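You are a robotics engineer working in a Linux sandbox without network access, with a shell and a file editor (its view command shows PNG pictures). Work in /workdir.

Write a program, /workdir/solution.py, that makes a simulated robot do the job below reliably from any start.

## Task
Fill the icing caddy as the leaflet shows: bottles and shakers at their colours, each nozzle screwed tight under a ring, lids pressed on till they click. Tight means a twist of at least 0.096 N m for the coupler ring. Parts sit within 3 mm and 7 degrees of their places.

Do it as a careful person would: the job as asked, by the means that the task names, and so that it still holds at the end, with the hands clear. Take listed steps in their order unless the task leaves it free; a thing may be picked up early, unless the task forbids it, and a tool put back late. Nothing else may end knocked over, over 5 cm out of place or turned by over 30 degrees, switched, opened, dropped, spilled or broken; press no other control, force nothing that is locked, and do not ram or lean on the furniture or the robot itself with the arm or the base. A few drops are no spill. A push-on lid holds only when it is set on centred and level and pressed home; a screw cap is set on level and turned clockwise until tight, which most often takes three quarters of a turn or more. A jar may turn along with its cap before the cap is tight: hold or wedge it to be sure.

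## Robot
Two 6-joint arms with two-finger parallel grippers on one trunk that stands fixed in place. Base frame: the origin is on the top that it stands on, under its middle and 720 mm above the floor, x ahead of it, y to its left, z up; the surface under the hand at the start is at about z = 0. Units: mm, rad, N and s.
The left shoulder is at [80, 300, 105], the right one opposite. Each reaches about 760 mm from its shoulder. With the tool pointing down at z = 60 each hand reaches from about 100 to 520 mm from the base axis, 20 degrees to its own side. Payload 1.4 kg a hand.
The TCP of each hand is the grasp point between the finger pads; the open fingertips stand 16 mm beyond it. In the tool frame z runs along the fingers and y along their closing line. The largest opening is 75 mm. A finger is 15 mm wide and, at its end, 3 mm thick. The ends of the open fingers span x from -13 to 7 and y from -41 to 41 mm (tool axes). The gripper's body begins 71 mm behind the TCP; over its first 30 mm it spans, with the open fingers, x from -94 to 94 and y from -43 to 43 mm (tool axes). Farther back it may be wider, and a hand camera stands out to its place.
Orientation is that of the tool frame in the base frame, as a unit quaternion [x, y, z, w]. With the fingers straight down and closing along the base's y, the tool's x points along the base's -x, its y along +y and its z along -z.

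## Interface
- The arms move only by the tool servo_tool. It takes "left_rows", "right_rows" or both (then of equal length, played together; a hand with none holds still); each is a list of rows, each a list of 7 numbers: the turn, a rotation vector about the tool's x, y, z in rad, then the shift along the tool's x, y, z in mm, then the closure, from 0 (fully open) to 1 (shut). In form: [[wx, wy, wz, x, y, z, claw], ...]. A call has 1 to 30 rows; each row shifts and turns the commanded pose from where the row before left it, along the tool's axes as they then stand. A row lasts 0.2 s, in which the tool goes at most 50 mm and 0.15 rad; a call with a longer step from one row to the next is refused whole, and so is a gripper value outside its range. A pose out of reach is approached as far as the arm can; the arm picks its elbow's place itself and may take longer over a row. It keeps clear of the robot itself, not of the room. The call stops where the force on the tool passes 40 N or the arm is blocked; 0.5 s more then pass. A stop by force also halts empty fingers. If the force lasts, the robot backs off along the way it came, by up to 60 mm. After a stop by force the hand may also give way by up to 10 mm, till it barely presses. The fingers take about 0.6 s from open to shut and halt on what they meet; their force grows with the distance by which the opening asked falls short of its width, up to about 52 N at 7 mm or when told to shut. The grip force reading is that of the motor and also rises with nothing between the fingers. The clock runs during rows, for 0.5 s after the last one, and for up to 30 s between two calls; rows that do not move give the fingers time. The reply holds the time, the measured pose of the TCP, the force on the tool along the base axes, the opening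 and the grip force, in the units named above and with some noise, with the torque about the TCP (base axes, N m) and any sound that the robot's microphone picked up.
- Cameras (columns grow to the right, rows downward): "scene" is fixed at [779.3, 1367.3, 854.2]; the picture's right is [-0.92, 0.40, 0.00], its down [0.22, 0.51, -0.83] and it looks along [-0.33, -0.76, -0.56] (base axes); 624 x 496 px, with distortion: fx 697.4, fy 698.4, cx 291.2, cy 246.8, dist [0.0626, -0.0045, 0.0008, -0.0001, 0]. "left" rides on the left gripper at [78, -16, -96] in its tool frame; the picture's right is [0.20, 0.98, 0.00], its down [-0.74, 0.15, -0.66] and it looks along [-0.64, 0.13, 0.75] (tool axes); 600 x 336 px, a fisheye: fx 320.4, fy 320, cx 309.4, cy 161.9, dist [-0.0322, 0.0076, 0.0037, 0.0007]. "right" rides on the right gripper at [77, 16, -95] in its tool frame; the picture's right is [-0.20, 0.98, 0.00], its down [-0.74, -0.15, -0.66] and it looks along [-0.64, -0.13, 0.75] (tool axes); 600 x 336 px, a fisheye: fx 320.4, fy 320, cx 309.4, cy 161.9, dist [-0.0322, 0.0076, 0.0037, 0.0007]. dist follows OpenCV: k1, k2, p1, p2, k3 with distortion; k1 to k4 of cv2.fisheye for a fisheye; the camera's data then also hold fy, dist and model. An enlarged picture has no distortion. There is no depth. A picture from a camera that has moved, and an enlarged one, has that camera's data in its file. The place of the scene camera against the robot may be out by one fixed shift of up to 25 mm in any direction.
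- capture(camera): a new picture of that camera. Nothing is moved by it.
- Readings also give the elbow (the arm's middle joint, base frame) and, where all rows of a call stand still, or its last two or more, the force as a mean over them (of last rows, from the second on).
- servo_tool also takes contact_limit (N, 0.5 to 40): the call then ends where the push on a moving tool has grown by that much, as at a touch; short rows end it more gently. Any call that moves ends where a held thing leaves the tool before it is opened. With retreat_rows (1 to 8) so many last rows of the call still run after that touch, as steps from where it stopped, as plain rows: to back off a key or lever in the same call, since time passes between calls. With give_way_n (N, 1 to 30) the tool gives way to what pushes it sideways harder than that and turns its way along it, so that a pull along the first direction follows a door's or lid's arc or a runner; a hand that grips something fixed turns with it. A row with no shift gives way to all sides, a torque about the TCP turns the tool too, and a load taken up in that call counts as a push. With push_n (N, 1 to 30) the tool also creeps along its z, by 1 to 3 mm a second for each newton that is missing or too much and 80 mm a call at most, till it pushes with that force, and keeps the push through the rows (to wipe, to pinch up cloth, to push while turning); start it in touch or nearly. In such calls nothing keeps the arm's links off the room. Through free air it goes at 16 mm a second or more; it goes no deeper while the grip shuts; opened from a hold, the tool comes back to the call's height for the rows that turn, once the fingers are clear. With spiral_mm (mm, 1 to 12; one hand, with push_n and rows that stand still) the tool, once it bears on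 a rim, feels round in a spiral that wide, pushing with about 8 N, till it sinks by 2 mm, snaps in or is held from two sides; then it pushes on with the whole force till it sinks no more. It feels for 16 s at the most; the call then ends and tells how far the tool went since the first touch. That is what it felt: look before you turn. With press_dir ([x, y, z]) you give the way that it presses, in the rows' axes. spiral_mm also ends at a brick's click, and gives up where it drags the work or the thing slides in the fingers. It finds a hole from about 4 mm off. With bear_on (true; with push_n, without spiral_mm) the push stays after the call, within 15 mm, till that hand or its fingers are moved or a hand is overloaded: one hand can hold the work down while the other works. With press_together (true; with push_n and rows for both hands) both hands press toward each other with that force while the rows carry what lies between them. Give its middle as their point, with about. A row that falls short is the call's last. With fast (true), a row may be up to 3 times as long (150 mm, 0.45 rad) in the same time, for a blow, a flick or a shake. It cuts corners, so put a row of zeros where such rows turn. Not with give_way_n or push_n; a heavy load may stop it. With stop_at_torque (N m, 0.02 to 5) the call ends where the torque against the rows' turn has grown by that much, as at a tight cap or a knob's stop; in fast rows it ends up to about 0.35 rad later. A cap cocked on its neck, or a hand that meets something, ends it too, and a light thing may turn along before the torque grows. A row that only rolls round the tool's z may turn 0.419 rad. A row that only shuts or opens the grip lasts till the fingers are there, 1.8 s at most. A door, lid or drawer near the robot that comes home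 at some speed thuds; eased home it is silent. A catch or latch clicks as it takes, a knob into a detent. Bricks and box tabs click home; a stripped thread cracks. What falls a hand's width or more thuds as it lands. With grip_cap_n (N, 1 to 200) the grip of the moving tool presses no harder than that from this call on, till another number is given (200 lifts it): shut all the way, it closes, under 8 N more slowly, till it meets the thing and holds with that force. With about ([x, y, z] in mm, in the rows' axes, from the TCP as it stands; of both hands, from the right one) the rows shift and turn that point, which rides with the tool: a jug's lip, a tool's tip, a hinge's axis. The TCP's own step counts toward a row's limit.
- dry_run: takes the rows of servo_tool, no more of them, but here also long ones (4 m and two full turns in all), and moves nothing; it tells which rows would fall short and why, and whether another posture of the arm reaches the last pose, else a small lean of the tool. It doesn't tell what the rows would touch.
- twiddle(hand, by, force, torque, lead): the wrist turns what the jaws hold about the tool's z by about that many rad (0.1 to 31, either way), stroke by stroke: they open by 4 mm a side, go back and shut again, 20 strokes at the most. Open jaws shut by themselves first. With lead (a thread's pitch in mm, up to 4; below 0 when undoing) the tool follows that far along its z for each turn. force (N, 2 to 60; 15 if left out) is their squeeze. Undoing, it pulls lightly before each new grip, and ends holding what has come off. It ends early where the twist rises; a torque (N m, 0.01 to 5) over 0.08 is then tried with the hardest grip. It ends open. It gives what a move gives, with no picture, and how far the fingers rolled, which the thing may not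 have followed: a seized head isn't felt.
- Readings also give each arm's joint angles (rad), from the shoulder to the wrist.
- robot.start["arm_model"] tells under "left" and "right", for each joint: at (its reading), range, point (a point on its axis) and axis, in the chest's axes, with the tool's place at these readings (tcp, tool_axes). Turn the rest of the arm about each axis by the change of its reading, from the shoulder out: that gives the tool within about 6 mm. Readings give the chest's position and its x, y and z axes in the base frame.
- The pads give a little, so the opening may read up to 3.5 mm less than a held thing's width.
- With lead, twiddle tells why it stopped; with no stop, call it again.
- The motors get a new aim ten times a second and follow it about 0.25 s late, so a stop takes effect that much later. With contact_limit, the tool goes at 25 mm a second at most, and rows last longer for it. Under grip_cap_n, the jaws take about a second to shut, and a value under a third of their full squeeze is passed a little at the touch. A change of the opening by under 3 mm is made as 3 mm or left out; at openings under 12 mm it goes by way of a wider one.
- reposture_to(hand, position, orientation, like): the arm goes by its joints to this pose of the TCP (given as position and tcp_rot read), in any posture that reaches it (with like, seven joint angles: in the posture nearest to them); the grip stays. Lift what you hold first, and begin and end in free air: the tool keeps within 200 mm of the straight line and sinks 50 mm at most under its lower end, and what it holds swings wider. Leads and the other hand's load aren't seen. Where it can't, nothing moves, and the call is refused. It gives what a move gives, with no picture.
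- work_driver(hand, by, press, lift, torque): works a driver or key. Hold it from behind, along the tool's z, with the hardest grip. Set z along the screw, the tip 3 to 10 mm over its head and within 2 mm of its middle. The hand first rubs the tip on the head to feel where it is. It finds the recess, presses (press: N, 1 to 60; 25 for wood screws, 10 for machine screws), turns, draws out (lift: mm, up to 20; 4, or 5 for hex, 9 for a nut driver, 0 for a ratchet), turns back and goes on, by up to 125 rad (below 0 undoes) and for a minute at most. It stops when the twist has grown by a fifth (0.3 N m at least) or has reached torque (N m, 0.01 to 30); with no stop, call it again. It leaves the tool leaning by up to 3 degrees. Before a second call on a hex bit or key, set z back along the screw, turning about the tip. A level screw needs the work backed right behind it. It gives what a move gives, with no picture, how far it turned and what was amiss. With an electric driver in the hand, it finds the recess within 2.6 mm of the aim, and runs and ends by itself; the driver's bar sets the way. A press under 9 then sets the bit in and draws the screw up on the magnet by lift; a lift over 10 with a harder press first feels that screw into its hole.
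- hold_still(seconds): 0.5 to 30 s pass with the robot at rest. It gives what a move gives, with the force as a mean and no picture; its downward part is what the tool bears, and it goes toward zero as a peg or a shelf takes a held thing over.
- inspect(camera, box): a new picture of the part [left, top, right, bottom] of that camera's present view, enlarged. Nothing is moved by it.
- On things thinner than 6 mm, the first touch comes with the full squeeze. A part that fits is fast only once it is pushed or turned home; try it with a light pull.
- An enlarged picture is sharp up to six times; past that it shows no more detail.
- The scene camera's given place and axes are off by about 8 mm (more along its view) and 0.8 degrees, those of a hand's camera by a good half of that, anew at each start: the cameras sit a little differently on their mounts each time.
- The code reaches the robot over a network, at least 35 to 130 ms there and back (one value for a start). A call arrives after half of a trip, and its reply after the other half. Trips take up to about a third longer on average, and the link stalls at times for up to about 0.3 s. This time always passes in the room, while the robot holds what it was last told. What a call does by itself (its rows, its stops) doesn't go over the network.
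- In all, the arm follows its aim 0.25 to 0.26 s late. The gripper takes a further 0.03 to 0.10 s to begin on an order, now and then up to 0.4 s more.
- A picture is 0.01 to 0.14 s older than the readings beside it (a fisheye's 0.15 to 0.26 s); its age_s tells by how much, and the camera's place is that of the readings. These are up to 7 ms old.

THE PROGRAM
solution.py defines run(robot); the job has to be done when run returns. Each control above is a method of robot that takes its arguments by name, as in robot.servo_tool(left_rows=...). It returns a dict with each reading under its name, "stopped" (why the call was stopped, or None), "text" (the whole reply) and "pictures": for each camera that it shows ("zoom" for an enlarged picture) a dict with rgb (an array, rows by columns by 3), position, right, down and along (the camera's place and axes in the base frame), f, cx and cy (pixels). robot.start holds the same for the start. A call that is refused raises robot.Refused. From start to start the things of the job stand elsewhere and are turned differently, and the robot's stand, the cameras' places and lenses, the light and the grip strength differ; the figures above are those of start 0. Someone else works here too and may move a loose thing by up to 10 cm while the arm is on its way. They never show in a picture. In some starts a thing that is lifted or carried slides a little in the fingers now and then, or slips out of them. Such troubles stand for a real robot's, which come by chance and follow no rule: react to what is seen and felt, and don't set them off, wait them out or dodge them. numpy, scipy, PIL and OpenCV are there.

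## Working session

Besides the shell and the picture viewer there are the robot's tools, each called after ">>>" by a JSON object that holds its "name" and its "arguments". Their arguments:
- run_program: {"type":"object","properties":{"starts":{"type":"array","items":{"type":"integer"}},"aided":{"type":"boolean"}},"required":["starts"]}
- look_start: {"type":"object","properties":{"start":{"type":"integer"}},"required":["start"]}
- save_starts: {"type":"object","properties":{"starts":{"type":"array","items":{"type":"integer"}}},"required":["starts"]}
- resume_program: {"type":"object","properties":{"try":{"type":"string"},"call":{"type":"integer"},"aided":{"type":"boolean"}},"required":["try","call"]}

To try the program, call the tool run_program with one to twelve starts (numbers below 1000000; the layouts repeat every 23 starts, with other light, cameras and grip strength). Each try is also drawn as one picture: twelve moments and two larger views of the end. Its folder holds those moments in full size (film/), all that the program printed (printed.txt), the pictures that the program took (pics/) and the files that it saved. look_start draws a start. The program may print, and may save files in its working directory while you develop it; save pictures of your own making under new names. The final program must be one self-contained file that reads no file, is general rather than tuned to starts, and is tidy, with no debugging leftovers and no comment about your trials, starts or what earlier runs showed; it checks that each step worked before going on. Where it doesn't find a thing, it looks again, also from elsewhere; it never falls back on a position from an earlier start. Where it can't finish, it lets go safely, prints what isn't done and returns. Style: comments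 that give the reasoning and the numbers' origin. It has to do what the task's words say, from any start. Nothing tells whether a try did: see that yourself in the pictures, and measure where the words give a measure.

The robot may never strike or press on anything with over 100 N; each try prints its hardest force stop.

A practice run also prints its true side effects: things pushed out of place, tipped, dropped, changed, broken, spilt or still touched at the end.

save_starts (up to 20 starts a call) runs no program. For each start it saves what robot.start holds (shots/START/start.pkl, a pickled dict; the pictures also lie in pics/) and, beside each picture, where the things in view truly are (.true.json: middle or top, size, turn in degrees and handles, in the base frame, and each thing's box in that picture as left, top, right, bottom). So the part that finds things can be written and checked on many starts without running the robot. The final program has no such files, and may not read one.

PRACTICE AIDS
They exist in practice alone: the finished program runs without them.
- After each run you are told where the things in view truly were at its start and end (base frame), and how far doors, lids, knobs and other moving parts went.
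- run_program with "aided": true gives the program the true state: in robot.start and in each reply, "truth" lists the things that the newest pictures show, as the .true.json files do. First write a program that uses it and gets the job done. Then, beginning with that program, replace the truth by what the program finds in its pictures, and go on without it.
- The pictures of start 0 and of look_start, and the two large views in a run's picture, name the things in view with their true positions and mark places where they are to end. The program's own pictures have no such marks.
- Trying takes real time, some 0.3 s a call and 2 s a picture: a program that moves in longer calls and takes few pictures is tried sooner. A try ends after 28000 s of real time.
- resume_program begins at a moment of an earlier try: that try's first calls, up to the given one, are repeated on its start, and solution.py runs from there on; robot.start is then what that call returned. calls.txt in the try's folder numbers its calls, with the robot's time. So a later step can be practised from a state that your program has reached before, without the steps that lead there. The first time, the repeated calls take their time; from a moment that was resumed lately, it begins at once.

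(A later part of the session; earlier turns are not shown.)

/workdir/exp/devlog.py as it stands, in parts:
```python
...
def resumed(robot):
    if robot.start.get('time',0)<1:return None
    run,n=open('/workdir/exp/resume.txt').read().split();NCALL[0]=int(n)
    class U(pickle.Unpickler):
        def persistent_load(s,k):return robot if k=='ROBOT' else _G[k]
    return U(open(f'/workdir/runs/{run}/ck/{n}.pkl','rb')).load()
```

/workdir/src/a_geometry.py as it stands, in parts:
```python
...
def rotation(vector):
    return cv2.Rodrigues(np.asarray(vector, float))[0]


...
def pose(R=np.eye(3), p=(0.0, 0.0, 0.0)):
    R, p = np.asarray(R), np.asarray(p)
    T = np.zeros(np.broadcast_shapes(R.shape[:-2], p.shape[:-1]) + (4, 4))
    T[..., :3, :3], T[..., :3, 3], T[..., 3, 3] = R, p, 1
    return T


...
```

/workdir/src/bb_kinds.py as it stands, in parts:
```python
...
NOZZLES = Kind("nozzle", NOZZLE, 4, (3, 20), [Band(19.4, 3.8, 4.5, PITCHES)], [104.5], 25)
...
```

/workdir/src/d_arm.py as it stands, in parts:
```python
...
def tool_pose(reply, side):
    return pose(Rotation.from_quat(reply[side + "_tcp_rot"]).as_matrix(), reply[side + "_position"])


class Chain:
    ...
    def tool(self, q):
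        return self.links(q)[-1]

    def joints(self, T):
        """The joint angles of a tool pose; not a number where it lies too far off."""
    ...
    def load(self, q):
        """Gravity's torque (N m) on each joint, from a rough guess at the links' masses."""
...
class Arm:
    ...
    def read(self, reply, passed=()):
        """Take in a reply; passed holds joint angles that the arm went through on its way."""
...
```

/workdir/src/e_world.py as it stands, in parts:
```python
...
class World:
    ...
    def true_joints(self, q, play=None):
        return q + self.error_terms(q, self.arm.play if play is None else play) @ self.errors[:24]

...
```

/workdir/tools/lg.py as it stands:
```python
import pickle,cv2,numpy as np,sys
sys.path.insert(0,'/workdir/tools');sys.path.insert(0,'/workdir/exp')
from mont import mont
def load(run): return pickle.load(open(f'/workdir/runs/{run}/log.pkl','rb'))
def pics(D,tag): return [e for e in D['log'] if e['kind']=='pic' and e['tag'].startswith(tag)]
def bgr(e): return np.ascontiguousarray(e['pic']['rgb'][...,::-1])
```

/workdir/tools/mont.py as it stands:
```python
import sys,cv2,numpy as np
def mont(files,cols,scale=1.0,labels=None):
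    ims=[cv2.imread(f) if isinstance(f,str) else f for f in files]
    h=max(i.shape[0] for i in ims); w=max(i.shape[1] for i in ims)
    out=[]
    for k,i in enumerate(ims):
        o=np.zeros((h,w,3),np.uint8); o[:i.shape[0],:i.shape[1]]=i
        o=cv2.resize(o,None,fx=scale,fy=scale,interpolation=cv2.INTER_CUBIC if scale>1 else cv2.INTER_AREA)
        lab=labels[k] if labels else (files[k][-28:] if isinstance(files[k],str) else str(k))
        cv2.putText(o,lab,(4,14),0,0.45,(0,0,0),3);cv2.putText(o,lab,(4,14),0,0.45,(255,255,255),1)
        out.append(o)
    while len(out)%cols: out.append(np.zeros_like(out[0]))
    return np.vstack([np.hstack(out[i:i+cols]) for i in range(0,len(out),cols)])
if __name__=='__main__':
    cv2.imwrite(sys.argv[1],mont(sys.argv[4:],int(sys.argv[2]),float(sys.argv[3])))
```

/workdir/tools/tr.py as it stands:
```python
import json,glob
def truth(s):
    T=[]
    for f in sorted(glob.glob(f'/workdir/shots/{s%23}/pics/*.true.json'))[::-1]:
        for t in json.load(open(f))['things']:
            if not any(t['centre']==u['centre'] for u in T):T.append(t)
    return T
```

```bash
cd /workdir && cat src/b_shapes.py src/c_vision.py
```

```text
# ---------------------------------------------------------------------------------------------
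# Shapes. Each has its foot at the origin and gives its signed distance, and its outline as seen
# from an eye (points with tangents).
# ---------------------------------------------------------------------------------------------
def line(a, b, pitch=2.0):
    a, b = np.asarray(a, float), np.asarray(b, float)
    count = max(1, round(norm(b - a) / pitch))
    along = (np.arange(count)[:, None] + 0.5) / count
    return a + along * (b - a), np.tile(unit(b - a), (count, 1))


def circle(radius, centre, count):
    a = np.arange(count) * 2 * np.pi / count
    out = np.c_[np.cos(a), np.sin(a), 0 * a]
    return centre + radius * out, np.cross(UP, out)


def joined(edges):
    return tuple(np.concatenate(part) for part in zip(*edges))


class Solid:
    @property
    def size(self):
        """The radius of a ball round the shape's middle that holds it."""
        return np.hypot(self.radius, self.height / 2)

    def outline(self, eye):
        """The edges that the body does not hide itself."""
        points, tangents = self.edges(eye)
        way = np.geomspace(1, self.height + self.radius, 20)[:, None]
        sight = points[:, None] + unit(eye - points)[:, None] * way
        free = self.distance(sight).min(1) > -0.25
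        return points[free], tangents[free]


class Turned(Solid):
    """A body of revolution. The profile (r, z) runs outward along the foot, up, and inward.

    Rims show where they stand against the background; those named as creases show all round,
    and so do the painted marks (circles as radius and centre).
    """

    CELL = 0.2  # mm between the entries of the distance table

    def __init__(self, profile, creases=(), marks=()):
        self.profile = profile = np.array(profile, float)
        self.radius, self.height = profile.max(0)
        sides = unit(np.roll(profile, -1, 0) - profile)
        normals = sides[:, ::-1] * [1, -1]
        self.walls = [(a, b, n) for a, b, n in zip(profile, profile[1:], normals)
                      if n[0] > 0.3 and norm(b - a) > 3]
        rims = []
        for i, (r, z) in enumerate(profile):
            if r > 0:
                points, tangents = circle(r, UP * z, int(16 + 2 * r))
                out = np.cross(tangents, UP)
                faces = np.stack([out * n[0] + UP * n[1] for n in (normals[i - 1], normals[i])], 1)
                rims.append((points, tangents, faces, np.full(len(points), i in creases)))
        for r, centre in marks:
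            points, tangents = circle(r, np.array(centre), int(4 + 3 * r))
            rims.append((points, tangents, np.tile(UP, (len(points), 2, 1)),
                         np.ones(len(points), bool)))
        self.rims = joined(rims)
        self.skin = self.rims[0]
        r, z = np.meshgrid(np.arange(0, self.radius + 4, self.CELL),
                           np.arange(-4, self.height + 4, self.CELL), indexing="ij")
        across_axis = np.where(profile * [1, 0] + [0, 1] == 0, -20, profile)
        self.table = polygon_distance(np.stack([r, z], -1), across_axis)

    def distance(self, points):
        at = np.stack([np.hypot(points[..., 0], points[..., 1]), points[..., 2] + 4], -1) / self.CELL
        cell = np.clip(np.round(at), 0, np.array(self.table.shape) - 1).astype(int)
        beyond = np.maximum(norm(at - cell) - 1, 0) * self.CELL
        return self.table[cell[..., 0], cell[..., 1]] + beyond

    def edges(self, eye):
        points, tangents, faces, crease = self.rims
        facing = np.einsum("nki,ni->nk", faces, eye - points) > 0
        shows = (facing[:, 0] != facing[:, 1]) | (crease & facing[:, 0])
        edges = [(points[shows], tangents[shows])]
        for a, b, n in self.walls:  # a cone's two lines that the sight grazes
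            cosine = (a[0] - n[1] / n[0] * (eye[2] - a[1])) / max(np.hypot(*eye[:2]), 1e-6)
            for side in (-1, 1) if abs(cosine) < 1 else ():
                out = heading(bearing(eye) + side * np.arccos(cosine))
                edges.append(line(out * a[0] + UP * a[1], out * b[0] + UP * b[1]))
        return joined(edges)


class Bottle(Solid):
    """A square body with rounded edges under a turned neck."""

    def __init__(self, width, shoulder, rounding, neck):
        self.neck, self.rounding, self.middle = neck, rounding, UP * shoulder / 2
        self.core = np.array([width, width, shoulder]) / 2 - rounding
        self.radius, self.height = norm(self.core[:2]) + rounding, neck.height
        self.skin = np.vstack([neck.skin] + [rectangle(UP * z, (width / 2,) * 2, 4)[0]
                                             for z in np.linspace(0, shoulder, 4)])

    def distance(self, points):
        return np.minimum(box_distance(points - self.middle, self.core) - self.rounding,
                          self.neck.distance(points))

    def edges(self, eye):
        edges = [self.neck.edges(eye)]
        for axis, *signs in itertools.product(range(3), (-1, 1), (-1, 1)):
            way, quadrant = np.eye(3)[axis], np.insert(signs, axis, 0)
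            middle = self.middle + quadrant * self.core
            out = unit(np.cross(way, eye - middle))
            out *= np.sign(out @ quadrant)
            if (out * quadrant).min() >= 0:  # the sight grazes this rounded edge
                middle = middle + self.rounding * out
                edges.append(line(middle - way * self.core, middle + way * self.core, 3))
        return joined(edges)


def rectangle(centre, half, pitch):
    corners = np.add(centre, np.array([[1, 1, 0], [-1, 1, 0], [-1, -1, 0], [1, -1, 0]]) * [*half, 0])
    return joined([line(a, b, pitch) for a, b in zip(corners, np.roll(corners, -1, 0))])


class Board(Solid):
    """A flat slab of which the upper face's border shows."""

    def __init__(self, length, width, height):
        self.half = np.array([length, width, height]) / 2
        self.radius, self.height = norm(self.half[:2]), height
        self.border = rectangle(UP * height, self.half[:2], 7)

    def distance(self, points):
        return box_distance(points - UP * self.half, self.half)

    def outline(self, eye):
        return self.border


class Caddy(Board):
    """The block with a row of square pockets and a row of round ones, each above its label."""

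    def __init__(self):
        super().__init__(260.0, 132.0, 28.0)
        self.floor, self.square, self.round = 6.0, 21.0, 17.0  # the pockets' floor and half widths
        self.squares = np.array([[x, 34, self.height] for x in (-96, -32, 32, 96)])
        self.rounds = np.array([[x, -30, self.height] for x in (-64, 0, 64)])
        self.labels = np.vstack([self.squares - [0, 30.5, 0], self.rounds - [0, 26.4, 0]])
        self.border = joined([self.border]
                             + [rectangle(p, (self.square,) * 2, 5) for p in self.squares]
                             + [circle(self.round, p, 22) for p in self.rounds]
                             + [rectangle(p, (17.15, 5.55), 4) for p in self.labels])

    def distance(self, points):
        plan = points[..., None, :2]
        wall = np.minimum(np.abs(plan - self.squares[:, :2]).max(-1).min(-1) - self.square,
                          norm(plan - self.rounds[:, :2]).min(-1) - self.round)
        return np.maximum(super().distance(points), -np.maximum(wall, self.floor - points[..., 2]))


class Gripper(Solid):
    """The gripper in the tool's frame, as measured in the cameras' pictures."""

    TIP, FRONT = 16.0, 6.9  # the fingertips' z; the x of the fingers' straight side
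    radius, height = 95.0, -90.0  # a ball round fingers and body, as for the other shapes
    # Corners of a finger, with y counted outward from the opening, and the edges that show.
    CORNERS = np.array([[6.77, 2.55, 16], [6.92, 7.25, -11.24], [6.6, 24.94, -53],
                        [-5.82, -0.18, 16], [-53.76, 2.24, -39], [6.23, 0.07, 16]])
    EDGES = ((0, 1), (1, 2), (3, 4), (5, 3))

    def __init__(self, opening):
        self.opening = opening

    @staticmethod
    def thickness(z):
        return np.interp(z, [-53, -11.2, 16], [25, 7.25, 2.55])

    @staticmethod
    def back(z):
        return np.interp(z, [-52, -48, 16], [-88, -62, -5.8])

    def distance(self, points):
        x, y, z = np.moveaxis(points, -1, 0)
        y = np.abs(y) - self.opening / 2
        finger = np.max([-y, y - self.thickness(z), x - self.FRONT, 0.75 * (self.back(z) - x),
                         z - self.TIP, -75 - z], 0)
        return np.minimum(finger, box_distance(points - [-41, 0, -85], [50, 44, 16]))

    def outline(self, eye):
        edges = []
        for side, (i, j) in itertools.product((-1, 1), self.EDGES):
            a, b = (self.CORNERS[[i, j]] + [0, self.opening / 2, 0]) * [1, side, 1]
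            edges.append(line(a + 0.08 * (b - a), b - 0.12 * (b - a), 2.5))
        return joined(edges)

    def balls(self, camera):
        """Balls (x, y, z, radius) that stand for the hand; the fingers are a skin of points."""
        balls = []
        for z in (16, 11, 5, -2, -11, -20, -30, -40, -51):
            across = np.linspace(self.back(z), self.FRONT, int(2 - self.back(z) / 6.5))
            skin = [(x, self.thickness(z)) for x in across] + [(x, 0) for x in across[[0, -1]]]
            balls += [(x, side * (y + self.opening / 2), z, 0) for x, y in skin for side in (-1, 1)]
        balls += itertools.product(np.linspace(-80, -2, 5), (-32, -11, 11, 32), [-81], [13])
        balls += [(-44, 0, z, 31) for z in (-110, -135)]  # the roll motor
        lens = camera + [10, 0, -3]
        balls += [(*p, 7) for p in np.linspace([-16, 0, -118], lens, 8)] + [(*lens, 16)]
        return np.array(balls, float)


# The parts, with their sizes as measured in close pictures (their outer sizes are round numbers).
BOTTLE = Bottle(40, 62, 3.7, Turned(
    [(0, 62), (12.3, 62), (12.3, 77.5), (7.9, 77.5), (7.9, 84.5), (6.35, 86), (0, 86)],
    creases=[1], marks=[(5, (0, 0, 86))]))
NOZZLE = Turned([(0, 0), (11.77, 0), (11.77, 1.7), (9.68, 1.7), (9.68, 11), (3.6, 32), (0, 32)],
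                creases=[1, 2, 3, 5], marks=[(2.3, (0, 0, 32))])
RING = Turned([(13, 0), (17.05, 0), (17.05, 15), (10.45, 15), (10.45, 11), (13, 11)],
              creases=[1, 2, 3])
SHAKER = Turned([(0, 0), (14.9, 0), (16, 1.1), (16, 42.7), (14.9, 43.8), (14, 43.8), (14, 49.6),
                 (11.6, 52), (0, 52)], creases=[5], marks=[(11.6, (0, 0, 52))])
LID = Turned([(0, 0), (17, 0), (17, 11.6), (15.6, 13), (0, 13)], creases=[1],
             marks=[(1.65, UP * 13 + 7.1 * (k > 0) * heading(k * np.pi / 4)) for k in range(9)])
CADDY = Caddy()
MAT = Board(780, 300, 6)
PLATE = Board(72, 200, 14)  # under an arm's column


# ---------------------------------------------------------------------------------------------
# Pictures, and the fit of a shape's edges to a picture
# ---------------------------------------------------------------------------------------------
def camera_pose(picture):
    """The pose that a picture's data give; the axes are rounded there, so they are squared up."""
    U, _, Vt = np.linalg.svd(np.c_[picture["right"], picture["down"], picture["along"]])
    return pose(U @ Vt, picture["position"])


def disc(radius):
    return cv2.getStructuringElement(cv2.MORPH_ELLIPSE, (2 * radius + 1,) * 2)


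def all_round(support, ways):
    """The mean of an outline's support, which is low unless its edges show in every direction.
    So a long straight edge, which suits one side of any shape, earns little."""
    groups = np.equal.outer(ways // 2, range(4)).astype(np.float32)
    counts = groups.sum(0)
    means = support @ groups / np.maximum(counts, 1)
    return np.exp(np.log(means + 0.05) @ np.sqrt(counts) / np.sqrt(counts).sum()) - 0.05


class View:
    """A picture with its lens. Points are in the camera's frame."""

    def __init__(self, picture, scale=1.0):
        self.given = camera_pose(picture)
        self.model, self.dist = picture.get("model"), picture.get("dist")
        self.rgb = picture["rgb"].astype(np.float32)
        self.f = np.array([picture["f"], picture.get("fy", picture["f"])], float)
        self.centre = np.array([picture["cx"], picture["cy"]], float)
        self.size = np.array(self.rgb.shape[1::-1])
        if scale < 0.95:
            size = np.round(self.size * scale).astype(int)
            self.rgb = cv2.resize(self.rgb, tuple(size), interpolation=cv2.INTER_AREA)
            self.f = self.f * size / self.size
            self.centre = (self.centre + 0.5) * size / self.size - 0.5
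            self.size = size
        # Logarithmic brightness makes an edge in the shade count like one in the light.
        self.image = cv2.GaussianBlur(100 * np.log(self.rgb + 40), (0, 0), 0.8)
        self.maps = {}

    def pixel(self, points):
        x, y, z = np.moveaxis(points, -1, 0)
        k = self.dist
        if self.model == "fisheye":
            r = np.maximum(np.hypot(x, y), 1e-9)
            angle = np.arctan2(r, z)
            a = np.minimum(angle, 1.3) ** 2
            gain = angle / r * (1 + a * (k[0] + a * (k[1] + a * (k[2] + a * k[3]))))
        else:
            gain = 1 / np.maximum(z, 1e-3)
            if self.model:  # the tangential terms come to less than half a pixel
                a = np.minimum((x * x + y * y) * gain * gain, 2)
                gain = gain * (1 + a * (k[0] + a * (k[1] + a * k[4])))
        return np.stack([x * gain, y * gain], -1) * self.f + self.centre

    def meets(self, camera, pixel, height):
        """Where the ray through a pixel of an enlarged picture comes down to a height."""
        ray = camera[:3, :3] @ unit(np.r_[(pixel - self.centre) / self.f, 1])
        return camera[:3, 3] + ray * (height - camera[2, 3]) / min(ray[2], -0.1)

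    def outline(self, shape, T):
        """A shape's outline at the pose T: points, their pixels, and the normals there."""
        points, tangents = shape.outline(inverse(T)[:3, 3])
        points, tangents = apply(T, points), tangents @ T[:3, :3].T
        keep = np.abs((tangents * unit(points)).sum(1)) < 0.93  # not where seen end on
        points, tangents = points[keep], tangents[keep]
        pixels = self.pixel(points)
        return points, pixels, unit(self.pixel(points + 0.05 * tangents) - pixels)[:, ::-1] * [-1, 1]

    def holds(self, pixels, border=3):
        return ((pixels > border) & (pixels < self.size - 1 - border)).all(-1)

    def sample(self, layer, pixels):
        grid = pixels.astype(np.float32).reshape(-1, pixels.shape[-2], 2)
        values = cv2.remap(layer, grid, None, cv2.INTER_LINEAR, borderMode=cv2.BORDER_REPLICATE)
        return values.reshape(pixels.shape[:-1] + layer.shape[2:])

    def edge_maps(self, slack):
        """For 8 directions, how surely (0 to 1) such an edge lies within slack pixels."""
        if not self.maps:
            gx, gy = cv2.Sobel(self.image, -1, 1, 0) / 8, cv2.Sobel(self.image, -1, 0, 1) / 8
            xx, xy, yy = (cv2.transform(a, np.ones((1, 3))) for a in (gx * gx, gx * gy, gy * gy))
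            power = xx + yy + 1e-6
            # Shadows and highlights have wide slopes; only a narrow crest of slope is an edge.
            crest = cv2.morphologyEx(np.sqrt(power), cv2.MORPH_TOPHAT, disc(2))
            # Most of a picture is plain, so a low quantile of the slope measures the grain.
            self.faint = max(0.8, 2.2 * np.sqrt(np.quantile(power[::3, ::3], 0.35)))
            self.sure = crest ** 2 / (crest ** 2 + np.float32(self.faint) ** 2)
            twice_cos, twice_sin = (xx - yy) / power, 2 * xy / power
            along = [np.maximum(twice_cos * c + twice_sin * s, 0)
                     for c, s, _ in np.float32([heading(k * np.pi / 4) for k in range(8)])]
            self.maps[0] = np.stack([a * a * a * self.sure for a in along])
        if slack not in self.maps:
            self.maps[slack] = np.stack([
                cv2.blur(cv2.dilate(m, disc(slack - 1)), (2 * slack + 1,) * 2) if slack > 1 else
                cv2.GaussianBlur(m, (3, 3), 0) for m in self.maps[0]])
        return self.maps[slack]

    @staticmethod
    def way(normals):
        return np.round(np.arctan2(normals[:, 1], normals[:, 0]) * 8 / np.pi).astype(int) % 8

    def support(self, pixels, normals, slack):
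        """The edge maps' values at pixels, each for the direction of its normal."""
        way = self.way(normals)
        at = np.clip(np.round(pixels).astype(int), 0, self.size - 1)
        return self.edge_maps(slack).take((way * self.size[1] + at[..., 1]) * self.size[0] + at[..., 0])

    def seek(self, pixels, normals, reach):
        """Offset along each normal of the likeliest edge within reach, and its weight."""
        self.edge_maps(0)
        offsets = np.arange(-reach - 1, reach + 1.01, 0.5)
        line = pixels[:, None] + offsets[:, None] * normals[:, None]
        along = (normals[:, ::-1] * [1, -1])[:, None]
        profile = sum(self.sample(self.image, line + d * along) for d in (-2, 0, 2)) / 3
        slope, offsets = norm(profile[:, 2:] - profile[:, :-2]), offsets[1:-1]
        before, here, after = slope[:, :-2], slope[:, 1:-1], slope[:, 2:]
        sure = self.sample(self.sure, line[:, 2:-2])
        merit = ((here >= before) & (here > after)) * sure * here ** 0.25 \
            * np.exp(-0.5 * (offsets[1:-1] / reach) ** 2)
        best = np.arange(len(pixels)), merit.argmax(1)
        a, b, c = before[best], here[best], after[best]
        offset = offsets[1:-1][best[1]] + 0.25 * (a - c) / np.minimum(a - 2 * b + c, -1e-6)
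        found = merit[best] > 0
        return offset * found, found * sure[best]


class Fit:
    """Fits a shape's pose in a camera's frame, given a guess and that guess's covariance.

    hidden(points) tells which points other things cover. Afterwards: pose, score (0 to 1, the
    share of the outline in view that lies on edges), shown (the share that is in view), and the
    measurement in information form (information, pull) about the guess.
    """

    GRID = 3000  # the most poses that the coarse search tries

    def __init__(self, view, shape, guess, covariance, hidden=None, tries=4):
        self.view, self.shape, self.guess, self.hidden = view, shape, guess, hidden
        values, vectors = np.linalg.eigh(covariance)
        self.root = vectors * np.sqrt(np.maximum(values, 1e-14))
        self.pose, self.score, self.shown, self.merit = guess, 0.0, 0.0, -1.0
        for start in self.search(tries):
            self.refine(start)

    def outline(self, T):
        points, pixels, normals = self.view.outline(self.shape, T)
        keep = self.view.holds(pixels)
        if self.hidden and keep.any():
            keep[keep] = ~self.hidden(points[keep])
        return points[keep], normals[keep], keep.sum() / max(len(keep), 1)

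    def flow(self, T, points):
        """The points' pixels, and how these move with a step of the pose."""
        pixels = self.view.pixel(points)
        shift = np.stack([self.view.pixel(points + 0.01 * e) - pixels for e in np.eye(3)], -1) * 100
        return pixels, np.concatenate([np.cross((points - T[:3, 3])[:, None], shift), shift], -1)

    def search(self, tries):
        """The best distinct poses within three standard deviations, from coarse to fine."""
        points, normals, _ = self.outline(self.guess)
        if len(points) < 12:
            return []
        points, normals = (a[::1 + len(points) // 110] for a in (points, normals))
        pixels, flow = self.flow(self.guess, points)
        across = np.einsum("ni,nij->nj", normals, flow @ self.root) / np.sqrt(len(points))
        _, sigmas, ways = np.linalg.svd(across, full_matrices=False)  # pixels per deviation
        flow = (flow @ self.root @ ways.T).reshape(-1, 6).T
        sigmas = np.maximum(sigmas, 1e-6)
        for slack in (1, 2, 3, 5, 8, 12, 18, 27):
            counts = np.floor(3 * sigmas / (1.3 * slack) + 0.3)
            if np.prod(2 * counts + 1) < 2 * self.GRID:
                break
        z = np.array(list(itertools.product(*(np.arange(-n, n + 1) for n in counts))))
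        z = z * 1.3 * slack / sigmas
        z = z[norm(z) < 3.6]
        scatter = np.random.default_rng(0).normal(size=(40, 6)) * np.arange(40).clip(0, 1)[:, None]
        for slack in [s for s in (27, 18, 12, 8, 5, 3, 2, 1) if s <= slack]:
            moved = pixels + (z @ flow).reshape(len(z), -1, 2)
            merit = self.view.support(moved, normals, slack).mean(1) * (1 - 0.008 * norm(z) ** 2)
            best = []
            while len(best) < (tries if slack == 1 else 30) and merit.max() > 0:
                best.append(z[merit.argmax()])
                merit[norm((z - best[-1]) * sigmas) < max(slack, 2)] = 0
            if not best:
                return []
            z = (np.array(best)[:, None] + scatter * np.minimum(0.4 * slack / sigmas, 0.6))
            z = z.reshape(-1, 6)
        return [b @ ways for b in best]

    def refine(self, z):
        """Pull the outline onto the nearest edges, with a reach that shrinks to two pixels."""
        T = stepped(self.guess, self.root @ z)
        for reach in (5, 3, 2, 2):
            if reach > 2:
                points, normals, shown = self.outline(T)
                if len(points) < 12:
                    return
                on_body = apply(inverse(T), points)
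            pixels, flow = self.flow(T, apply(T, on_body))
            offset, sure = self.view.seek(pixels, normals, reach)
            J = np.einsum("ni,nij->nj", normals, flow)
            change = np.zeros(6)
            for _ in range(3):
                miss = offset - J @ self.root @ change
                # Neighbouring points err alike: all count as at most 60 points good to a pixel.
                weight = sure / (1 + (3 * miss / reach) ** 2) * min(1, 60 / len(points))
                H, g = J.T @ (J * weight[:, None]), J.T @ (weight * offset)
                change = np.linalg.solve(self.root.T @ H @ self.root + np.eye(6),
                                         self.root.T @ g - z)
            before, z = self.root @ z, z + change
            T = stepped(self.guess, self.root @ z)
        on_edge = self.view.support(pixels + offset[:, None] * normals, normals, 0)
        score = all_round(on_edge * np.exp(-0.5 * miss ** 2), self.view.way(normals))
        merit = score * shown ** 0.25 * (1 - 0.006 * z @ z)
        if merit > self.merit:
            self.pose, self.score, self.shown, self.merit = T, score, shown, merit
            self.information, self.pull = H, g + H @ before
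```

```bash
cd /workdir && cat tools/L.sh && grep -n "PLAN\|TROUBLE\|placed\|^[0-9]* ring\|found" runs/022_start8/log.txt | cut -c1-190 | head -90
```

```text
#!/bin/bash
# L.sh RUN from to [filter-out]
awk -v a=$2 -v b=$3 '$1>=a && $1<=b' /workdir/runs/$1/log.txt | grep -v -E "${4:-ZZZ}" | sed -E 's/ +/ /g; s/\[ /[/g; s/, /,/g' | cut -c1-${W:-140}
19:9 found bottle [678.2 550.2  49. ] 0 0.74 [54. 80. 26.]
27:10 found shaker [455.9 654.2  26. ] 0 0.63 [88. 42. 21.]
35:11 found bottle [584.4 473.5  49. ] 0 0.78 [81. 44. 39.]
71:15 found shaker [629.7 595.3  32. ] 0 0.65 [70. 51. 50.]
127:23 found nozzle [365.5 419.2  22. ] 0 0.70 [78. 58. 23.]
149:27 found lid [253.7  67.7  12.5] 0 0.75 [42. 74. 52.]
157:28 found ring [172.1 169.3  13.5] 0 0.71 [70. 58. 41.]
168:29 found lid [307.6  10.3  12.5] 0 0.79 [43. 74. 52.]
176:30 found lid [184.3  14.1  11.9] 0 0.81 [49. 72. 49.]
184:31 found ring [203.2 127.4  13.4] 0 0.74 [70. 58. 42.]
192:32 found ring [113.1 138.8  13.5] 0 0.69 [71. 58. 40.]
204:35 found ring [153.8  77.2  13.5] 0 0.71 [71. 58. 41.]
215:36 found nozzle [202.5 354.4  16. ] 0 0.61 [79. 55. 28.]
223:37 found nozzle [251.6 242.5  22. ] 0 0.72 [79. 57. 24.]
256:43 found shaker [456.1 524.3  28.4] 1 0.62 [78. 56. 29.]
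264:44 found nozzle [153.7 408.1  16. ] 0 0.65 [78. 55. 29.]
294:49 found bottle [662.3 425.2  49. ] 0 0.72 [48. 62. 62.]
524:82 found bottle [709.4 477.9  49. ] 0 0.74 [86. 47. 18.]
537:84 PLAN pink bottle 9.0 at [588.3 476.8   6. ] lean 0 w 24.6 q [0.32, 0.97, 0.6, 1.1, 0.02, 0.05] tilt 28 halt (array([483.1, 421.1,   6. ]), 0)
562:102 PLAN pink bottle 1.3 at [480.5 422.4   6.1] lean 0 w 40 q [0.31, 0.76, 1.04, 1.25, -0.07, -0.49] tilt 7 halt None
590:122 placed [True, True] rot [-0.4 -0.1 -0.1] xyz [ 0.2 -0.3 -0.5]
593:122 PLAN blue bottle 9.8 at [663.7 423.7   6. ] lean 0 w 24.6 q [0.2, 0.95, 0.74, 0.74, -0.02, -0.01] tilt 42 halt (array([483.6, 420.5,   6. ]), 0)
621:143 PLAN blue bottle 1.3 at [484.9 422.3   6. ] lean 0 w 40 q [0.27, 0.79, 1.0, 1.25, 0.03, 0.23] tilt 7 halt None
656:167 placed [True, True] rot [-0.2 -0.1 -0.3] xyz [-0.1  0.1 -1.3]
659:167 PLAN orange bottle 11.0 at [709.8 476.6   6. ] lean 0 w 24.6 q [0.26, 0.99, 0.82, 0.37, -0.01, -0.01] tilt 56 halt (array([483.5, 420.2,   6. ]), 0)
687:188 PLAN orange bottle 1.2 at [482.  420.3   6. ] lean 0 w 40 q [0.3, 0.76, 1.04, 1.25, -0.06, -0.48] tilt 8 halt None
715:208 placed [True, True] rot [-0.6 -0.1  0. ] xyz [ 0.1 -0.4 -0.8]
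718:208 PLAN green bottle 11.3 at [682.9 553.7   6. ] lean 0 w 24.6 q [0.41, 0.99, 0.82, 0.37, 0.12, 0.09] tilt 57 halt (array([483.7, 420.3,   6. ]), 0)
746:229 PLAN green bottle 1.3 at [485.3 421.2   6. ] lean 0 w 40 q [0.18, 0.78, 1.02, 1.35, -0.0, 1.21] tilt 1 halt None
778:251 placed [True, True] rot [-0.   0.1 -0.3] xyz [0.8 0.6 0.5]
781:251 PLAN nozzle of the pink bottle 3.1 at [370.3 419.5   5.9] lean 0 w 19.4 q [0.36, 0.35, 1.81, 0.87, 0.01, 0.09] tilt 7 halt None
809:271 placed [True, True] rot [ 0.2 -0.1  0. ] xyz [-0.4 -0.3  0.2]
811:271 PLAN nozzle of the blue bottle 2.8 at [201.1 353.1   0.2] lean 0 w 19.4 q [0.45, -0.21, 2.45, 0.91, -0.0, -0.33] tilt 1 halt None
846:295 placed [True, True] rot [ 0.2 -0.3  0. ] xyz [-0.3  0.2  0.7]
848:295 PLAN nozzle of the green bottle 2.7 at [154.6 408.7  -0.1] lean 0 w 19.4 q [1.01, -0.27, 2.49, 0.93, -0.01, -0.55] tilt 1 halt None
861:304 TROUBLE a nozzle slipped out of the fingers
893:310 found nozzle [158.7 411.6  16. ] 0 0.67 [79. 55. 28.]
894:310 PLAN nozzle of the green bottle 2.7 at [158.7 411.7  -0. ] lean 0 w 19.4 q [0.95, -0.23, 2.46, 0.91, -0.01, -0.36] tilt 1 halt None
923:330 placed [True, True] rot [ 0.  -0.1 -0. ] xyz [ 0.6 -0.   0.2]
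925:330 PLAN nozzle of the orange bottle 3.1 at [251.3 242.2   5.9] lean 0 w 19.4 q [-0.12, -0.09, 2.33, 0.91, 0.0, -0.9] tilt 1 halt None
950:348 placed [True, True] rot [ 0.1 -0.1 -0. ] xyz [-0.5  0.1  0.2]
953:348 PLAN ring of the pink bottle 1.8 at [154.7  75.4   6. ] lean 0 w 34.1 q [-1.18, 0.02, 2.19, 0.81, 0.03, 0.16] tilt 7 halt None
992:376 ring [-0.   0.2 73.1]
1007:386 ring [ 0.6 -0.3 71.4]
1014:391 ring [ 0.7 -0.5 68.7]
1028:401 ring [ 0.4  0.3 68.6]
1042:411 ring [ 0.5  0.3 68.5]
1046:414 placed [None, True] rot [-0.4  0.2  0. ] xyz [ 0.6  0.3 -0.1]
1048:414 PLAN ring of the blue bottle 1.6 at [113.1 136.4   6. ] lean 0 w 34.1 q [-1.22, -0.13, 2.36, 0.92, 0.01, -0.12] tilt 1 halt None
1088:442 ring [ 0.3  0.1 71.1]
1095:447 ring [ 0.2 -0.3 68.4]
1108:456 ring [ 0.2 -0.2 68.5]
1112:459 placed [True, True] rot [ 0.4  0.2 -0. ] xyz [ 0.1 -0.1  0.3]
1114:459 PLAN ring of the green bottle 1.5 at [203.6 125.9   6.1] lean 0 w 34.1 q [-0.95, 0.07, 2.17, 0.91, 0.01, 0.36] tilt 1 halt None
1150:485 ring [-0.2  0.2 73.1]
1157:490 ring [-0.1 -0.  68.8]
1164:495 ring [-0.2 -0.1 69.1]
1168:498 placed [None, True] rot [-0.  -0.6 -0. ] xyz [-0.1 -0.1  0.6]
1170:498 PLAN ring of the orange bottle 1.4 at [172.3 168.6   6. ] lean 0 w 34.1 q [-1.0, -0.16, 2.38, 0.92, 0.01, 0.59] tilt 1 halt None
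1207:524 ring [ 0.1  0.3 71.1]
1220:533 ring [ 0.1 -0.1 69.5]
1230:540 ring [-0.1 -0.2 69.5]
1234:543 placed [None, True] rot [0.3 0.3 0. ] xyz [-0.1 -0.3  1. ]
1238:543 PLAN brown shaker 4.1 at [458.1 522.8   3.5] lean 0 w 32 q [0.6, 0.86, 0.93, 1.36, 0.0, -1.23] tilt 1 halt None
1270:566 placed [True, True] rot [ 0.2 -0.9  0. ] xyz [ 0.4 -0.3  0.1]
1273:566 PLAN red shaker 5.5 at [459.8 655.9  -0. ] lean 0 w 32 q [0.88, 1.05, 0.65, 1.38, 0.23, -1.87] tilt 15 halt None
1308:590 placed [True, True] rot [ 0.5 -0.5  0. ] xyz [-0.1  0.1 -0.4]
1311:590 PLAN purple shaker 12.7 at [633.3 598.5   5.9] lean 0 w 32 q [0.48, 0.96, 0.93, 0.4, -0.0, 0.0] tilt 49 halt (array([430.3, 451.8,   6. ]), 0)
1332:606 PLAN purple shaker 3.7 at [432.7 453.    6. ] lean 0 w 32 q [0.38, 0.74, 1.14, 1.28, -0.0, 0.04] tilt 1 halt None
1361:626 placed [True, True] rot [-0.1 -0.8  0. ] xyz [-0.1  0.1  0.1]
1364:626 PLAN lid of the red shaker 1.4 at [186.   12.1   6.8] lean 0 w 34 q [-1.18, 0.39, 1.76, 0.99, 0.0, 0.14] tilt 1 halt None
1392:648 placed [None, True] rot [0.1 0.3 0.1] xyz [-0.3 -0.2  2.4]
1394:648 PLAN lid of the purple shaker 1.7 at [255.1  67.6   5.8] lean 0 w 34 q [-0.89, 0.36, 1.81, 0.98, 0.0, 0.13] tilt 1 halt None
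1412:660 TROUBLE the place of the lid of the purple shaker is not to be seen
1415:661 PLAN lid of the purple shaker 1.9 at [309.2  10.    6.2] lean 0 w 34 q [-0.97, 0.52, 1.57, 1.05, 0.01, 1.27] tilt 1 halt None
1443:683 placed [None, True] rot [0.4 0.1 0. ] xyz [-0.2  0.2  1.5]
1445:683 TROUBLE no lid is to be found
1448:684 TROUBLE no lid is to be found
1451:685 TROUBLE no lid is to be found
1454:686 TROUBLE no lid is to be found
1457:687 TROUBLE no lid is to be found
1460:688 TROUBLE no lid is to be found
1463:689 TROUBLE no lid is to be found
1466:690 TROUBLE no lid is to be found
1469:691 TROUBLE no lid is to be found
1472:692 TROUBLE no lid is to be found
1475:693 TROUBLE no lid is to be found
1478:694 TROUBLE no lid is to be found
1481:695 TROUBLE no lid is to be found
1484:696 TROUBLE no lid is to be found
```

```bash
cd /workdir && W=200 tools/L.sh 022_start8 414 460; ls runs/022_start8/ runs/022_start8/fits | head -20; ls runs/022_start8/fits | awk -F_ '$1>=414 && $1<=460' | tr '\n' ' '
```

```text
414 fit bottle 0.80 0.14 rot [-0. -0.3 0.2] xyz [-1.1 -0.2 0.3]
414 fit ring 0.62 0.62 rot [-0.4 -0.1 0. ] xyz [-0.8 -0.6 0.2]
414 placed [None,True] rot [-0.4 0.2 0. ] xyz [0.6 0.3 -0.1]
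414 CHECKPOINT 414
414 PLAN ring of the blue bottle 1.6 at [113.1 136.4 6. ] lean 0 w 34.1 q [-1.22,-0.13,2.36,0.92,0.01,-0.12] tilt 1 halt None
414 route 20 18.87
415 move [-0. -19. 0. 5. -2. -2.] t 701.2 F [0.6,-0.6,-0.5] M [0.07,0.02,0.02] open 46.0 gf 0.2 
416 fit ring 0.60 1.00 rot [-0.5 1.8 -2. ] xyz [-0.5 0. 2.2]
417 move [2. 19. -3. -4. -1. -3.] t 702.7 F [1.0,-0.9,0.6] M [0.07,0.04,-0.04] open 46.0 gf 0.0 
418 move [0. 10. -6. 2. 5. 2.] t 704.0 F [0.7,-0.8,0.2] M [0.03,-0.04,0.0] open 46.0 gf 0.2 
419 fit ring 0.63 1.00 rot [-0. 0.4 -0.2] xyz [1.1 -1.2 -0.3]
419 pickmiss rot [0.1 0.1 -0. ] xyz [0. -2.2 0.1]
420 move [1. 3. 4. -6. 0. 6.] t 706.1 F [-0.3,-0.7,1.9] M [0.05,-0.05,0.06] open 46.0 gf 0.0 
421 fit ring 0.63 1.00 rot [0. 0.2 -0.1] xyz [0.7 -0.4 -0.5]
421 pickmiss rot [0. 0. -0.3] xyz [0.5 -0.2 -1.6]
422 move [-1. 2. -6. 6. -3. -3.] t 708.2 F [1.0,-0.6,0.8] M [0.02,-0.03,0.02] open 46.0 gf 0.1 
423 fit ring 0.63 1.00 rot [-0.1 -0.1 0. ] xyz [-0.4 0.2 0.2]
423 pickmiss rot [0.1 -0.1 0.1] xyz [0.4 0. 0.9]
424 grip t 709.9 F [-0.1,-0.6,4.0] M [0.07,0.03,0.02] open 32.2 gf 24.7 
425 move [-1. -9. -7. 1. -3. -2.] t 711.3 F [0.1,-0.9,-1.2] M [0.01,0.0,0.0] open 32.2 gf 24.3 
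426 fit ring 0.58 0.87 rot [-0.1 0.2 0.1] xyz [0.4 -0.3 -0.6]
426 route 17 20.87
427 move [-3. 5. -1. 5. -5. 0.] t 717.5 F [2.3,-0.2,1.0] M [0.0,-0.04,-0.03] open 32.2 gf 24.1 
428 fit ring 0.43 0.87 rot [0.2 0.1 0.1] xyz [0. -0.1 -0. ]
428 fit bottle 0.83 0.38 rot [-0.2 -0. 0.4] xyz [-1.2 1.2 -0.8]
429 move [-4. -3. -1. -1. -4. -4.] t 719.1 F [-0.2,0.1,1.2] M [-0.01,0.0,-0.07] open 32.2 gf 24.4 
430 move [3. 4. 6. -3. -0. -0.] t 720.8 F [2.5,0.3,0.6] M [0.04,0.03,0.01] open 32.2 gf 24.3 
431 move [2. -1. 4. -2. -0. 3.] t 722.8 F [2.3,-0.6,0.4] M [0.03,0.04,0.01] open 32.2 gf 24.1 
432 fit ring 0.52 0.73 rot [0.2 0. 0. ] xyz [0. 0. -0.3]
432 fit bottle 0.77 0.31 rot [0.2 -0.2 -0.3] xyz [-2. 0.6 -0.5]
432 hover rot [0.2 0.4 -0.2] xyz [-1.9 1.3 11.8]
433 move [1. -2. 4. -1. -3. -2.] t 725.0 F [2.7,-0.3,0.7] M [0.04,0.02,0.05] open 32.2 gf 24.3 
434 fit ring 0.51 0.75 rot [0.1 0. 0. ] xyz [0. 0. -0.2]
434 fit bottle 0.77 0.31 rot [0.1 0.2 0. ] xyz [-0.4 -0.1 -0.2]
434 hover rot [0. -0. -0.] xyz [-0.2 0.9 12.8]
435 move [-3. -1. -10. 13. -1. -1.] t 727.1 F [2.7,0.1,4.7] M [0.01,0.05,-0.03] open 32.2 gf 23.5 
436 fit ring 0.61 0.54 rot [-0.1 0. 0. ] xyz [0. -0. 0.1]
436 pushed rot [-0. -0.3 -0. ] xyz [1.6 0.3 -1.2]
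439 move [2. -6. 9. -8. 0. 2.] t 730.8 F [-2.0,0.9,-0.3] M [-0.05,0.0,0.02] open 46.2 gf 0.0 
440 fit ring 0.63 0.68 rot [0.1 0. 0. ] xyz [0.3 0.1 0.8]
440 pickmiss rot [-0. -0.1 -0. ] xyz [-0.8 -0.5 0.5]
441 reply t 794.0 F [2.3,-0.7,1.1] M [0.0,0.02,0.03] open 50.4 gf 0.0 fingers rolled: 11.17 | strokes: 8
442 fit bottle 0.74 0.18 rot [0.1 0.3 0.1] xyz [-0. 0.3 -1.2]
442 fit ring 0.65 0.65 rot [0.7 0.1 0.1] xyz [0.1 0. 0.1]
442 ring [0.3 0.1 71.1]
444 move [-1. -4. 5. -2. 4. -1.] t 796.1 F [1.0,-1.1,0.2] M [0.02,-0.02,-0.01] open 50.4 gf 0.1 
445 fit ring 0.66 0.66 rot [-0.2 0.3 0.3] xyz [0.6 1. -1.5]
445 pickmiss rot [-0.1 0.1 -0.2] xyz [-0.9 -0.6 -0.8]
446 reply t 880.7 F [-0.3,0.2,-0.2] M [0.01,-0.01,0.0] open 74.8 gf 0.1 the twist at the wrist rose to the torque asked for fingers rolled: 7.575 | strokes: 5 | stopped: the twist at the wrist rose to
447 fit bottle 0.74 0.25 rot [-0.1 -0.6 0.3] xyz [-1.9 1.3 1. ]
447 fit ring 0.66 0.62 rot [0.5 0.1 0.1] xyz [-0.7 -0.6 0.3]
447 ring [0.2 -0.3 68.4]
449 move [1. 7. -4. 3. -1. -2.] t 883.0 F [2.5,-0.3,0.6] M [-0.03,-0.02,-0.06] open 74.8 gf 0.0 
450 fit ring 0.71 0.62 rot [0.1 0. -0.1] xyz [1.3 1.2 -0.3]
450 pickmiss rot [-0. 0.3 0.1] xyz [0.3 -1. -2.1]
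451 move [3. 3. -7. 3. -0. 5.] t 885.1 F [0.5,-1.1,0.8] M [0.02,0.04,0.01] open 74.8 gf 0.1 
452 fit ring 0.69 0.61 rot [0.1 -0.1 -0. ] xyz [-0.5 -1.1 1.1]
452 pickmiss rot [0.1 -0.2 -0.2] xyz [1.5 1.7 1.6]
453 move [1. 2. 1. -0. -4. -5.] t 887.3 F [0.4,0.3,1.4] M [0.05,0.03,0.04] open 74.8 gf 0.0 
454 fit ring 0.70 0.61 rot [0.1 -0.1 -0.1] xyz [-0.7 0.1 0.4]
454 pickmiss rot [0.1 0.2 0.2] xyz [-0.4 1.3 -1.2]
455 reply t 904.1 F [0.5,0.1,-0.1] M [-0.04,-0.01,-0.02] open 50.0 gf 0.0 the twist at the wrist rose to the torque asked for fingers rolled: 0.105 | strokes: 2 | stopped: the twist at the wrist rose 
456 fit bottle 0.73 0.20 rot [-0.2 -0.1 0.2] xyz [0.5 1.5 1.9]
456 fit ring 0.66 0.62 rot [0.2 0.1 0.1] xyz [0.1 -0.2 -0.8]
456 ring [0.2 -0.2 68.5]
458 move [1. 4. -7. -20. 2. -0.] t 907.0 F [0.1,0.5,-0.2] M [0.03,-0.02,0.01] open 50.0 gf 0.1 
459 fit bottle 0.76 0.17 rot [-0.2 -0.1 0. ] xyz [-0.1 0.9 0.6]
459 fit ring 0.65 0.66 rot [0. -0.1 -0.1] xyz [0. 0.5 -1.4]
459 placed [True,True] rot [0.4 0.2 -0. ] xyz [0.1 -0.1 0.3]
459 CHECKPOINT 459
459 PLAN ring of the green bottle 1.5 at [203.6 125.9 6.1] lean 0 w 34.1 q [-0.95,0.07,2.17,0.91,0.01,0.36] tilt 1 halt None
459 route 13 18.86
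460 move [3. -13. 4. 12. 3. 6.] t 910.9 F [1.3,-1.1,0.6] M [-0.01,0.05,0.02] open 46.0 gf 0.2 
runs/022_start8/:
calls.txt
ck
film
film.png
fits
log.txt
pics
printed.txt
replies.pkl
solution.py

runs/022_start8/fits:
009_found_1.jpg
010_found_2.jpg
011_found_3.jpg
015_found_4.jpg
023_found_5.jpg
027_found_6.jpg
028_found_7.jpg
426_ring_102.jpg 428_bottle_104.jpg 428_ring_103.jpg 432_bottle_106.jpg 432_ring_105.jpg 434_bottle_108.jpg 434_ring_107.jpg 436_ring_109.jpg 
```

```bash
cd /workdir/runs/022_start8/fits && python3 ../../../tools/mont.py /workdir/v/a.png 3 0.6 428_bottle_104.jpg 432_bottle_106.jpg 434_bottle_108.jpg 436_ring_109.jpg $(ls | awk -F_ '$1>=505 && $1<=519' | grep bottle | head -2); ls ../pics | wc -l; ls ../pics | head -5
```

```text
606
000_left.json
000_left.png
000_right.json
000_right.png
000_scene.json
```

View /workdir/v/a.png

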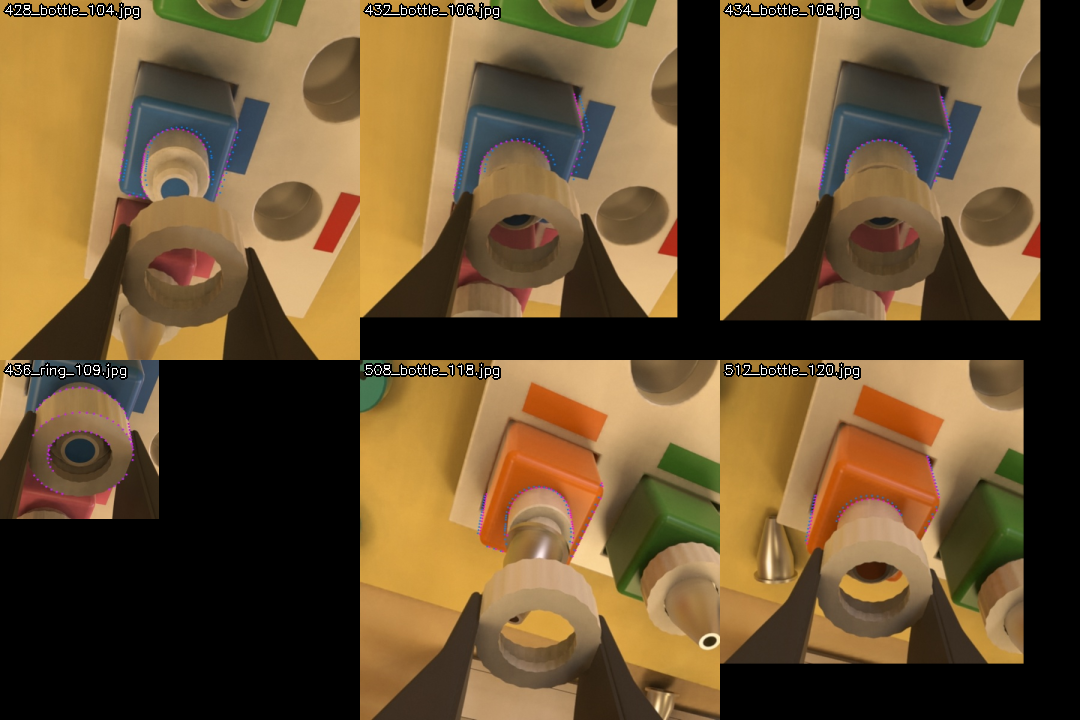

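```bash
cd /workdir && W=200 tools/L.sh 022_start8 498 513; sed -n 1,5p runs/022_start8/calls.txt | cut -c1-200; cat tools/dev.py
```

```text
498 fit bottle 0.90 0.10 rot [0. -0.2 0.3] xyz [0.5 -0.3 0.5]
498 fit ring 0.61 0.64 rot [-0.1 0.2 0.1] xyz [0.3 -0.6 -0.5]
498 placed [None,True] rot [-0. -0.6 -0. ] xyz [-0.1 -0.1 0.6]
498 CHECKPOINT 498
498 PLAN ring of the orange bottle 1.4 at [172.3 168.6 6. ] lean 0 w 34.1 q [-1.0,-0.16,2.38,0.92,0.01,0.59] tilt 1 halt None
498 route 11 18.83
499 move [3. -14. -6. 14. 1. -14.] t 1099.8 F [1.2,-1.0,0.8] M [0.01,0.03,-0.03] open 45.8 gf 0.0 
500 fit ring 0.64 1.00 rot [-0.5 3.7 -3.7] xyz [1.7 1. 2.8]
501 move [0. 10. -2. 0. 3. 3.] t 1101.3 F [0.1,-0.2,1.0] M [0.01,0.05,0.03] open 45.8 gf 0.0 
502 move [2. 6. -3. 0. -1. 0.] t 1102.7 F [-0.1,-0.4,0.5] M [0.04,-0.01,-0.04] open 45.8 gf 0.0 
503 fit ring 0.62 1.00 rot [-0. 0.7 -0.9] xyz [-1. -1.2 -0.9]
503 pickmiss rot [0. -0.1 -0.1] xyz [1.6 -1.4 -0.2]
504 grip t 1104.2 F [-0.1,0.8,1.1] M [0.0,0.05,-0.01] open 32.2 gf 24.9 
505 move [2. -11. 10. -9. -1. -1.] t 1105.5 F [0.6,0.0,-1.3] M [-0.03,0.03,-0.04] open 32.2 gf 24.2 
506 fit ring 0.61 0.88 rot [0.1 0. 0. ] xyz [0.3 0.2 -0.5]
506 route 10 21.79
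507 move [-4. -6. 3. -4. -1. 7.] t 1109.3 F [-2.4,1.4,-1.6] M [-0.05,0.04,-0.04] open 32.2 gf 24.3 
508 fit ring 0.49 0.88 rot [0. 0.1 0.1] xyz [0.1 0. -0.3]
508 fit bottle 0.78 0.39 rot [0.2 -0.4 0. ] xyz [0.5 -0.1 0.5]
509 move [2. -1. -2. -1. 4. 0.] t 1110.9 F [1.4,-1.5,2.4] M [0.03,-0.01,-0.06] open 32.2 gf 23.7 
510 move [-1. -19. 8. -20. -3. 0.] t 1112.5 F [0.9,-0.1,0.9] M [-0.02,0.01,0.01] open 32.0 gf 23.8 heard: thud
511 move [1. 6. -2. 10. -3. -5.] t 1114.4 F [0.3,-0.2,1.4] M [0.03,0.01,0.01] open 32.0 gf 23.8 
512 fit ring 0.52 0.74 rot [-2.6 -0.2 -0.2] xyz [-0.1 0.3 -0.5]
512 fit bottle 0.75 0.28 rot [-0.1 -0.1 -0. ] xyz [0.3 0.9 1.4]
512 hover rot [-0.6 -1.2 0.4] xyz [-1.2 1.3 12.6]
513 move [-0. 4. 3. 0. 2. 1.] t 1116.6 F [-0.1,-0.6,0.7] M [0.05,0.01,-0.01] open 32.0 gf 23.3 
1 2.8 s servo_tool
2 2.9 s inspect
3 6.8 s servo_tool
4 6.8 s inspect
5 10.3 s servo_tool
import sys,glob,time,pickle,types
sys.path.insert(0,'/workdir/tools')
from lg import *
from tr import truth
for f in sorted(glob.glob('/workdir/src/*.py')):exec(compile(open(f).read(),f,'exec'))
np.set_printoptions(precision=2,suppress=True,linewidth=200)
def paint(v):return np.ascontiguousarray(v.rgb[...,::-1]).clip(0,255).astype(np.uint8)
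def dots(o,u,col=(255,0,255),r=8):
    for p in u:
        if abs(p).max()<5000: cv2.circle(o,(int(p[0]*8),int(p[1]*8)),r,col,-1,cv2.LINE_AA,3)
    return o
SH={'icing bottle':BOTTLE,'icing nozzle':NOZZLE,'coupler ring':RING,'sprinkle shaker':SHAKER,'shaker lid':LID}
```

```bash
cd /workdir && cat > tools/ck.py <<'E'
# helpers: load a checkpoint and replies of a run
exec(open('/workdir/tools/dev.py').read())
def log(*a):pass
def replies(run):
    out=[];f=open(f'/workdir/runs/{run}/replies.pkl','rb')
    try:
        while 1:out.append(pickle.load(f))
    except EOFError:pass
    return out
def ckpt(run,n):
    class U(pickle.Unpickler):
        def persistent_load(s,k):return None if k=='ROBOT' else globals()[k]
    return U(open(f'/workdir/runs/{run}/ck/{n}.pkl','rb')).load()
E
cat > exp/n1.py <<'E'
exec(open('/workdir/tools/ck.py').read())
R=replies('022_start8');j=ckpt('022_start8',498);W=j.world
for t in W.things:
    if t.kind is NOZZLES:print(W.pose(t)[:3,3])
name,kw,rep=R[507];print(name);T=tool_pose(R[506][2],'left');end=tool_pose(rep,'left')
Ts=[]
for r in kw['left_rows']:
    T=T@pose(rotation(r[:3]),r[3:6]);Ts.append(T)
for T in Ts:
    q=j.arm.chain.joints(T);print(T[:3,3],W.chain.tool(W.true_joints(q))[:3,3],q)
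print(end[:3,3],W.chain.tool(W.true_joints(j.arm.chain.joints(end)))[:3,3])
E
export OPENBLAS_NUM_THREADS=1; timeout 100 python3 exp/n1.py
```

```text
[459.54 262.18  89.76]
[415.44 216.03  90.42]
[325.18 125.46  89.33]
[370.26 171.01  89.88]
servo_toolTraceback (most recent call last):
  File "/workdir/exp/n1.py", line 5, in <module>
    name,kw,rep=R[507];print(name);T=tool_pose(R[506][2],'left');end=tool_pose(rep,'left')
                                     ~~~~~~~~~^^^^^^^^^^^^^^^^^^
  File "/workdir/src/d_arm.py", line 5, in tool_pose
    return pose(Rotation.from_quat(reply[side + "_tcp_rot"]).as_matrix(), reply[side + "_position"])
                                   ~~~~~^^^^^^^^^^^^^^^^^^^
KeyError: 'left_tcp_rot'
```

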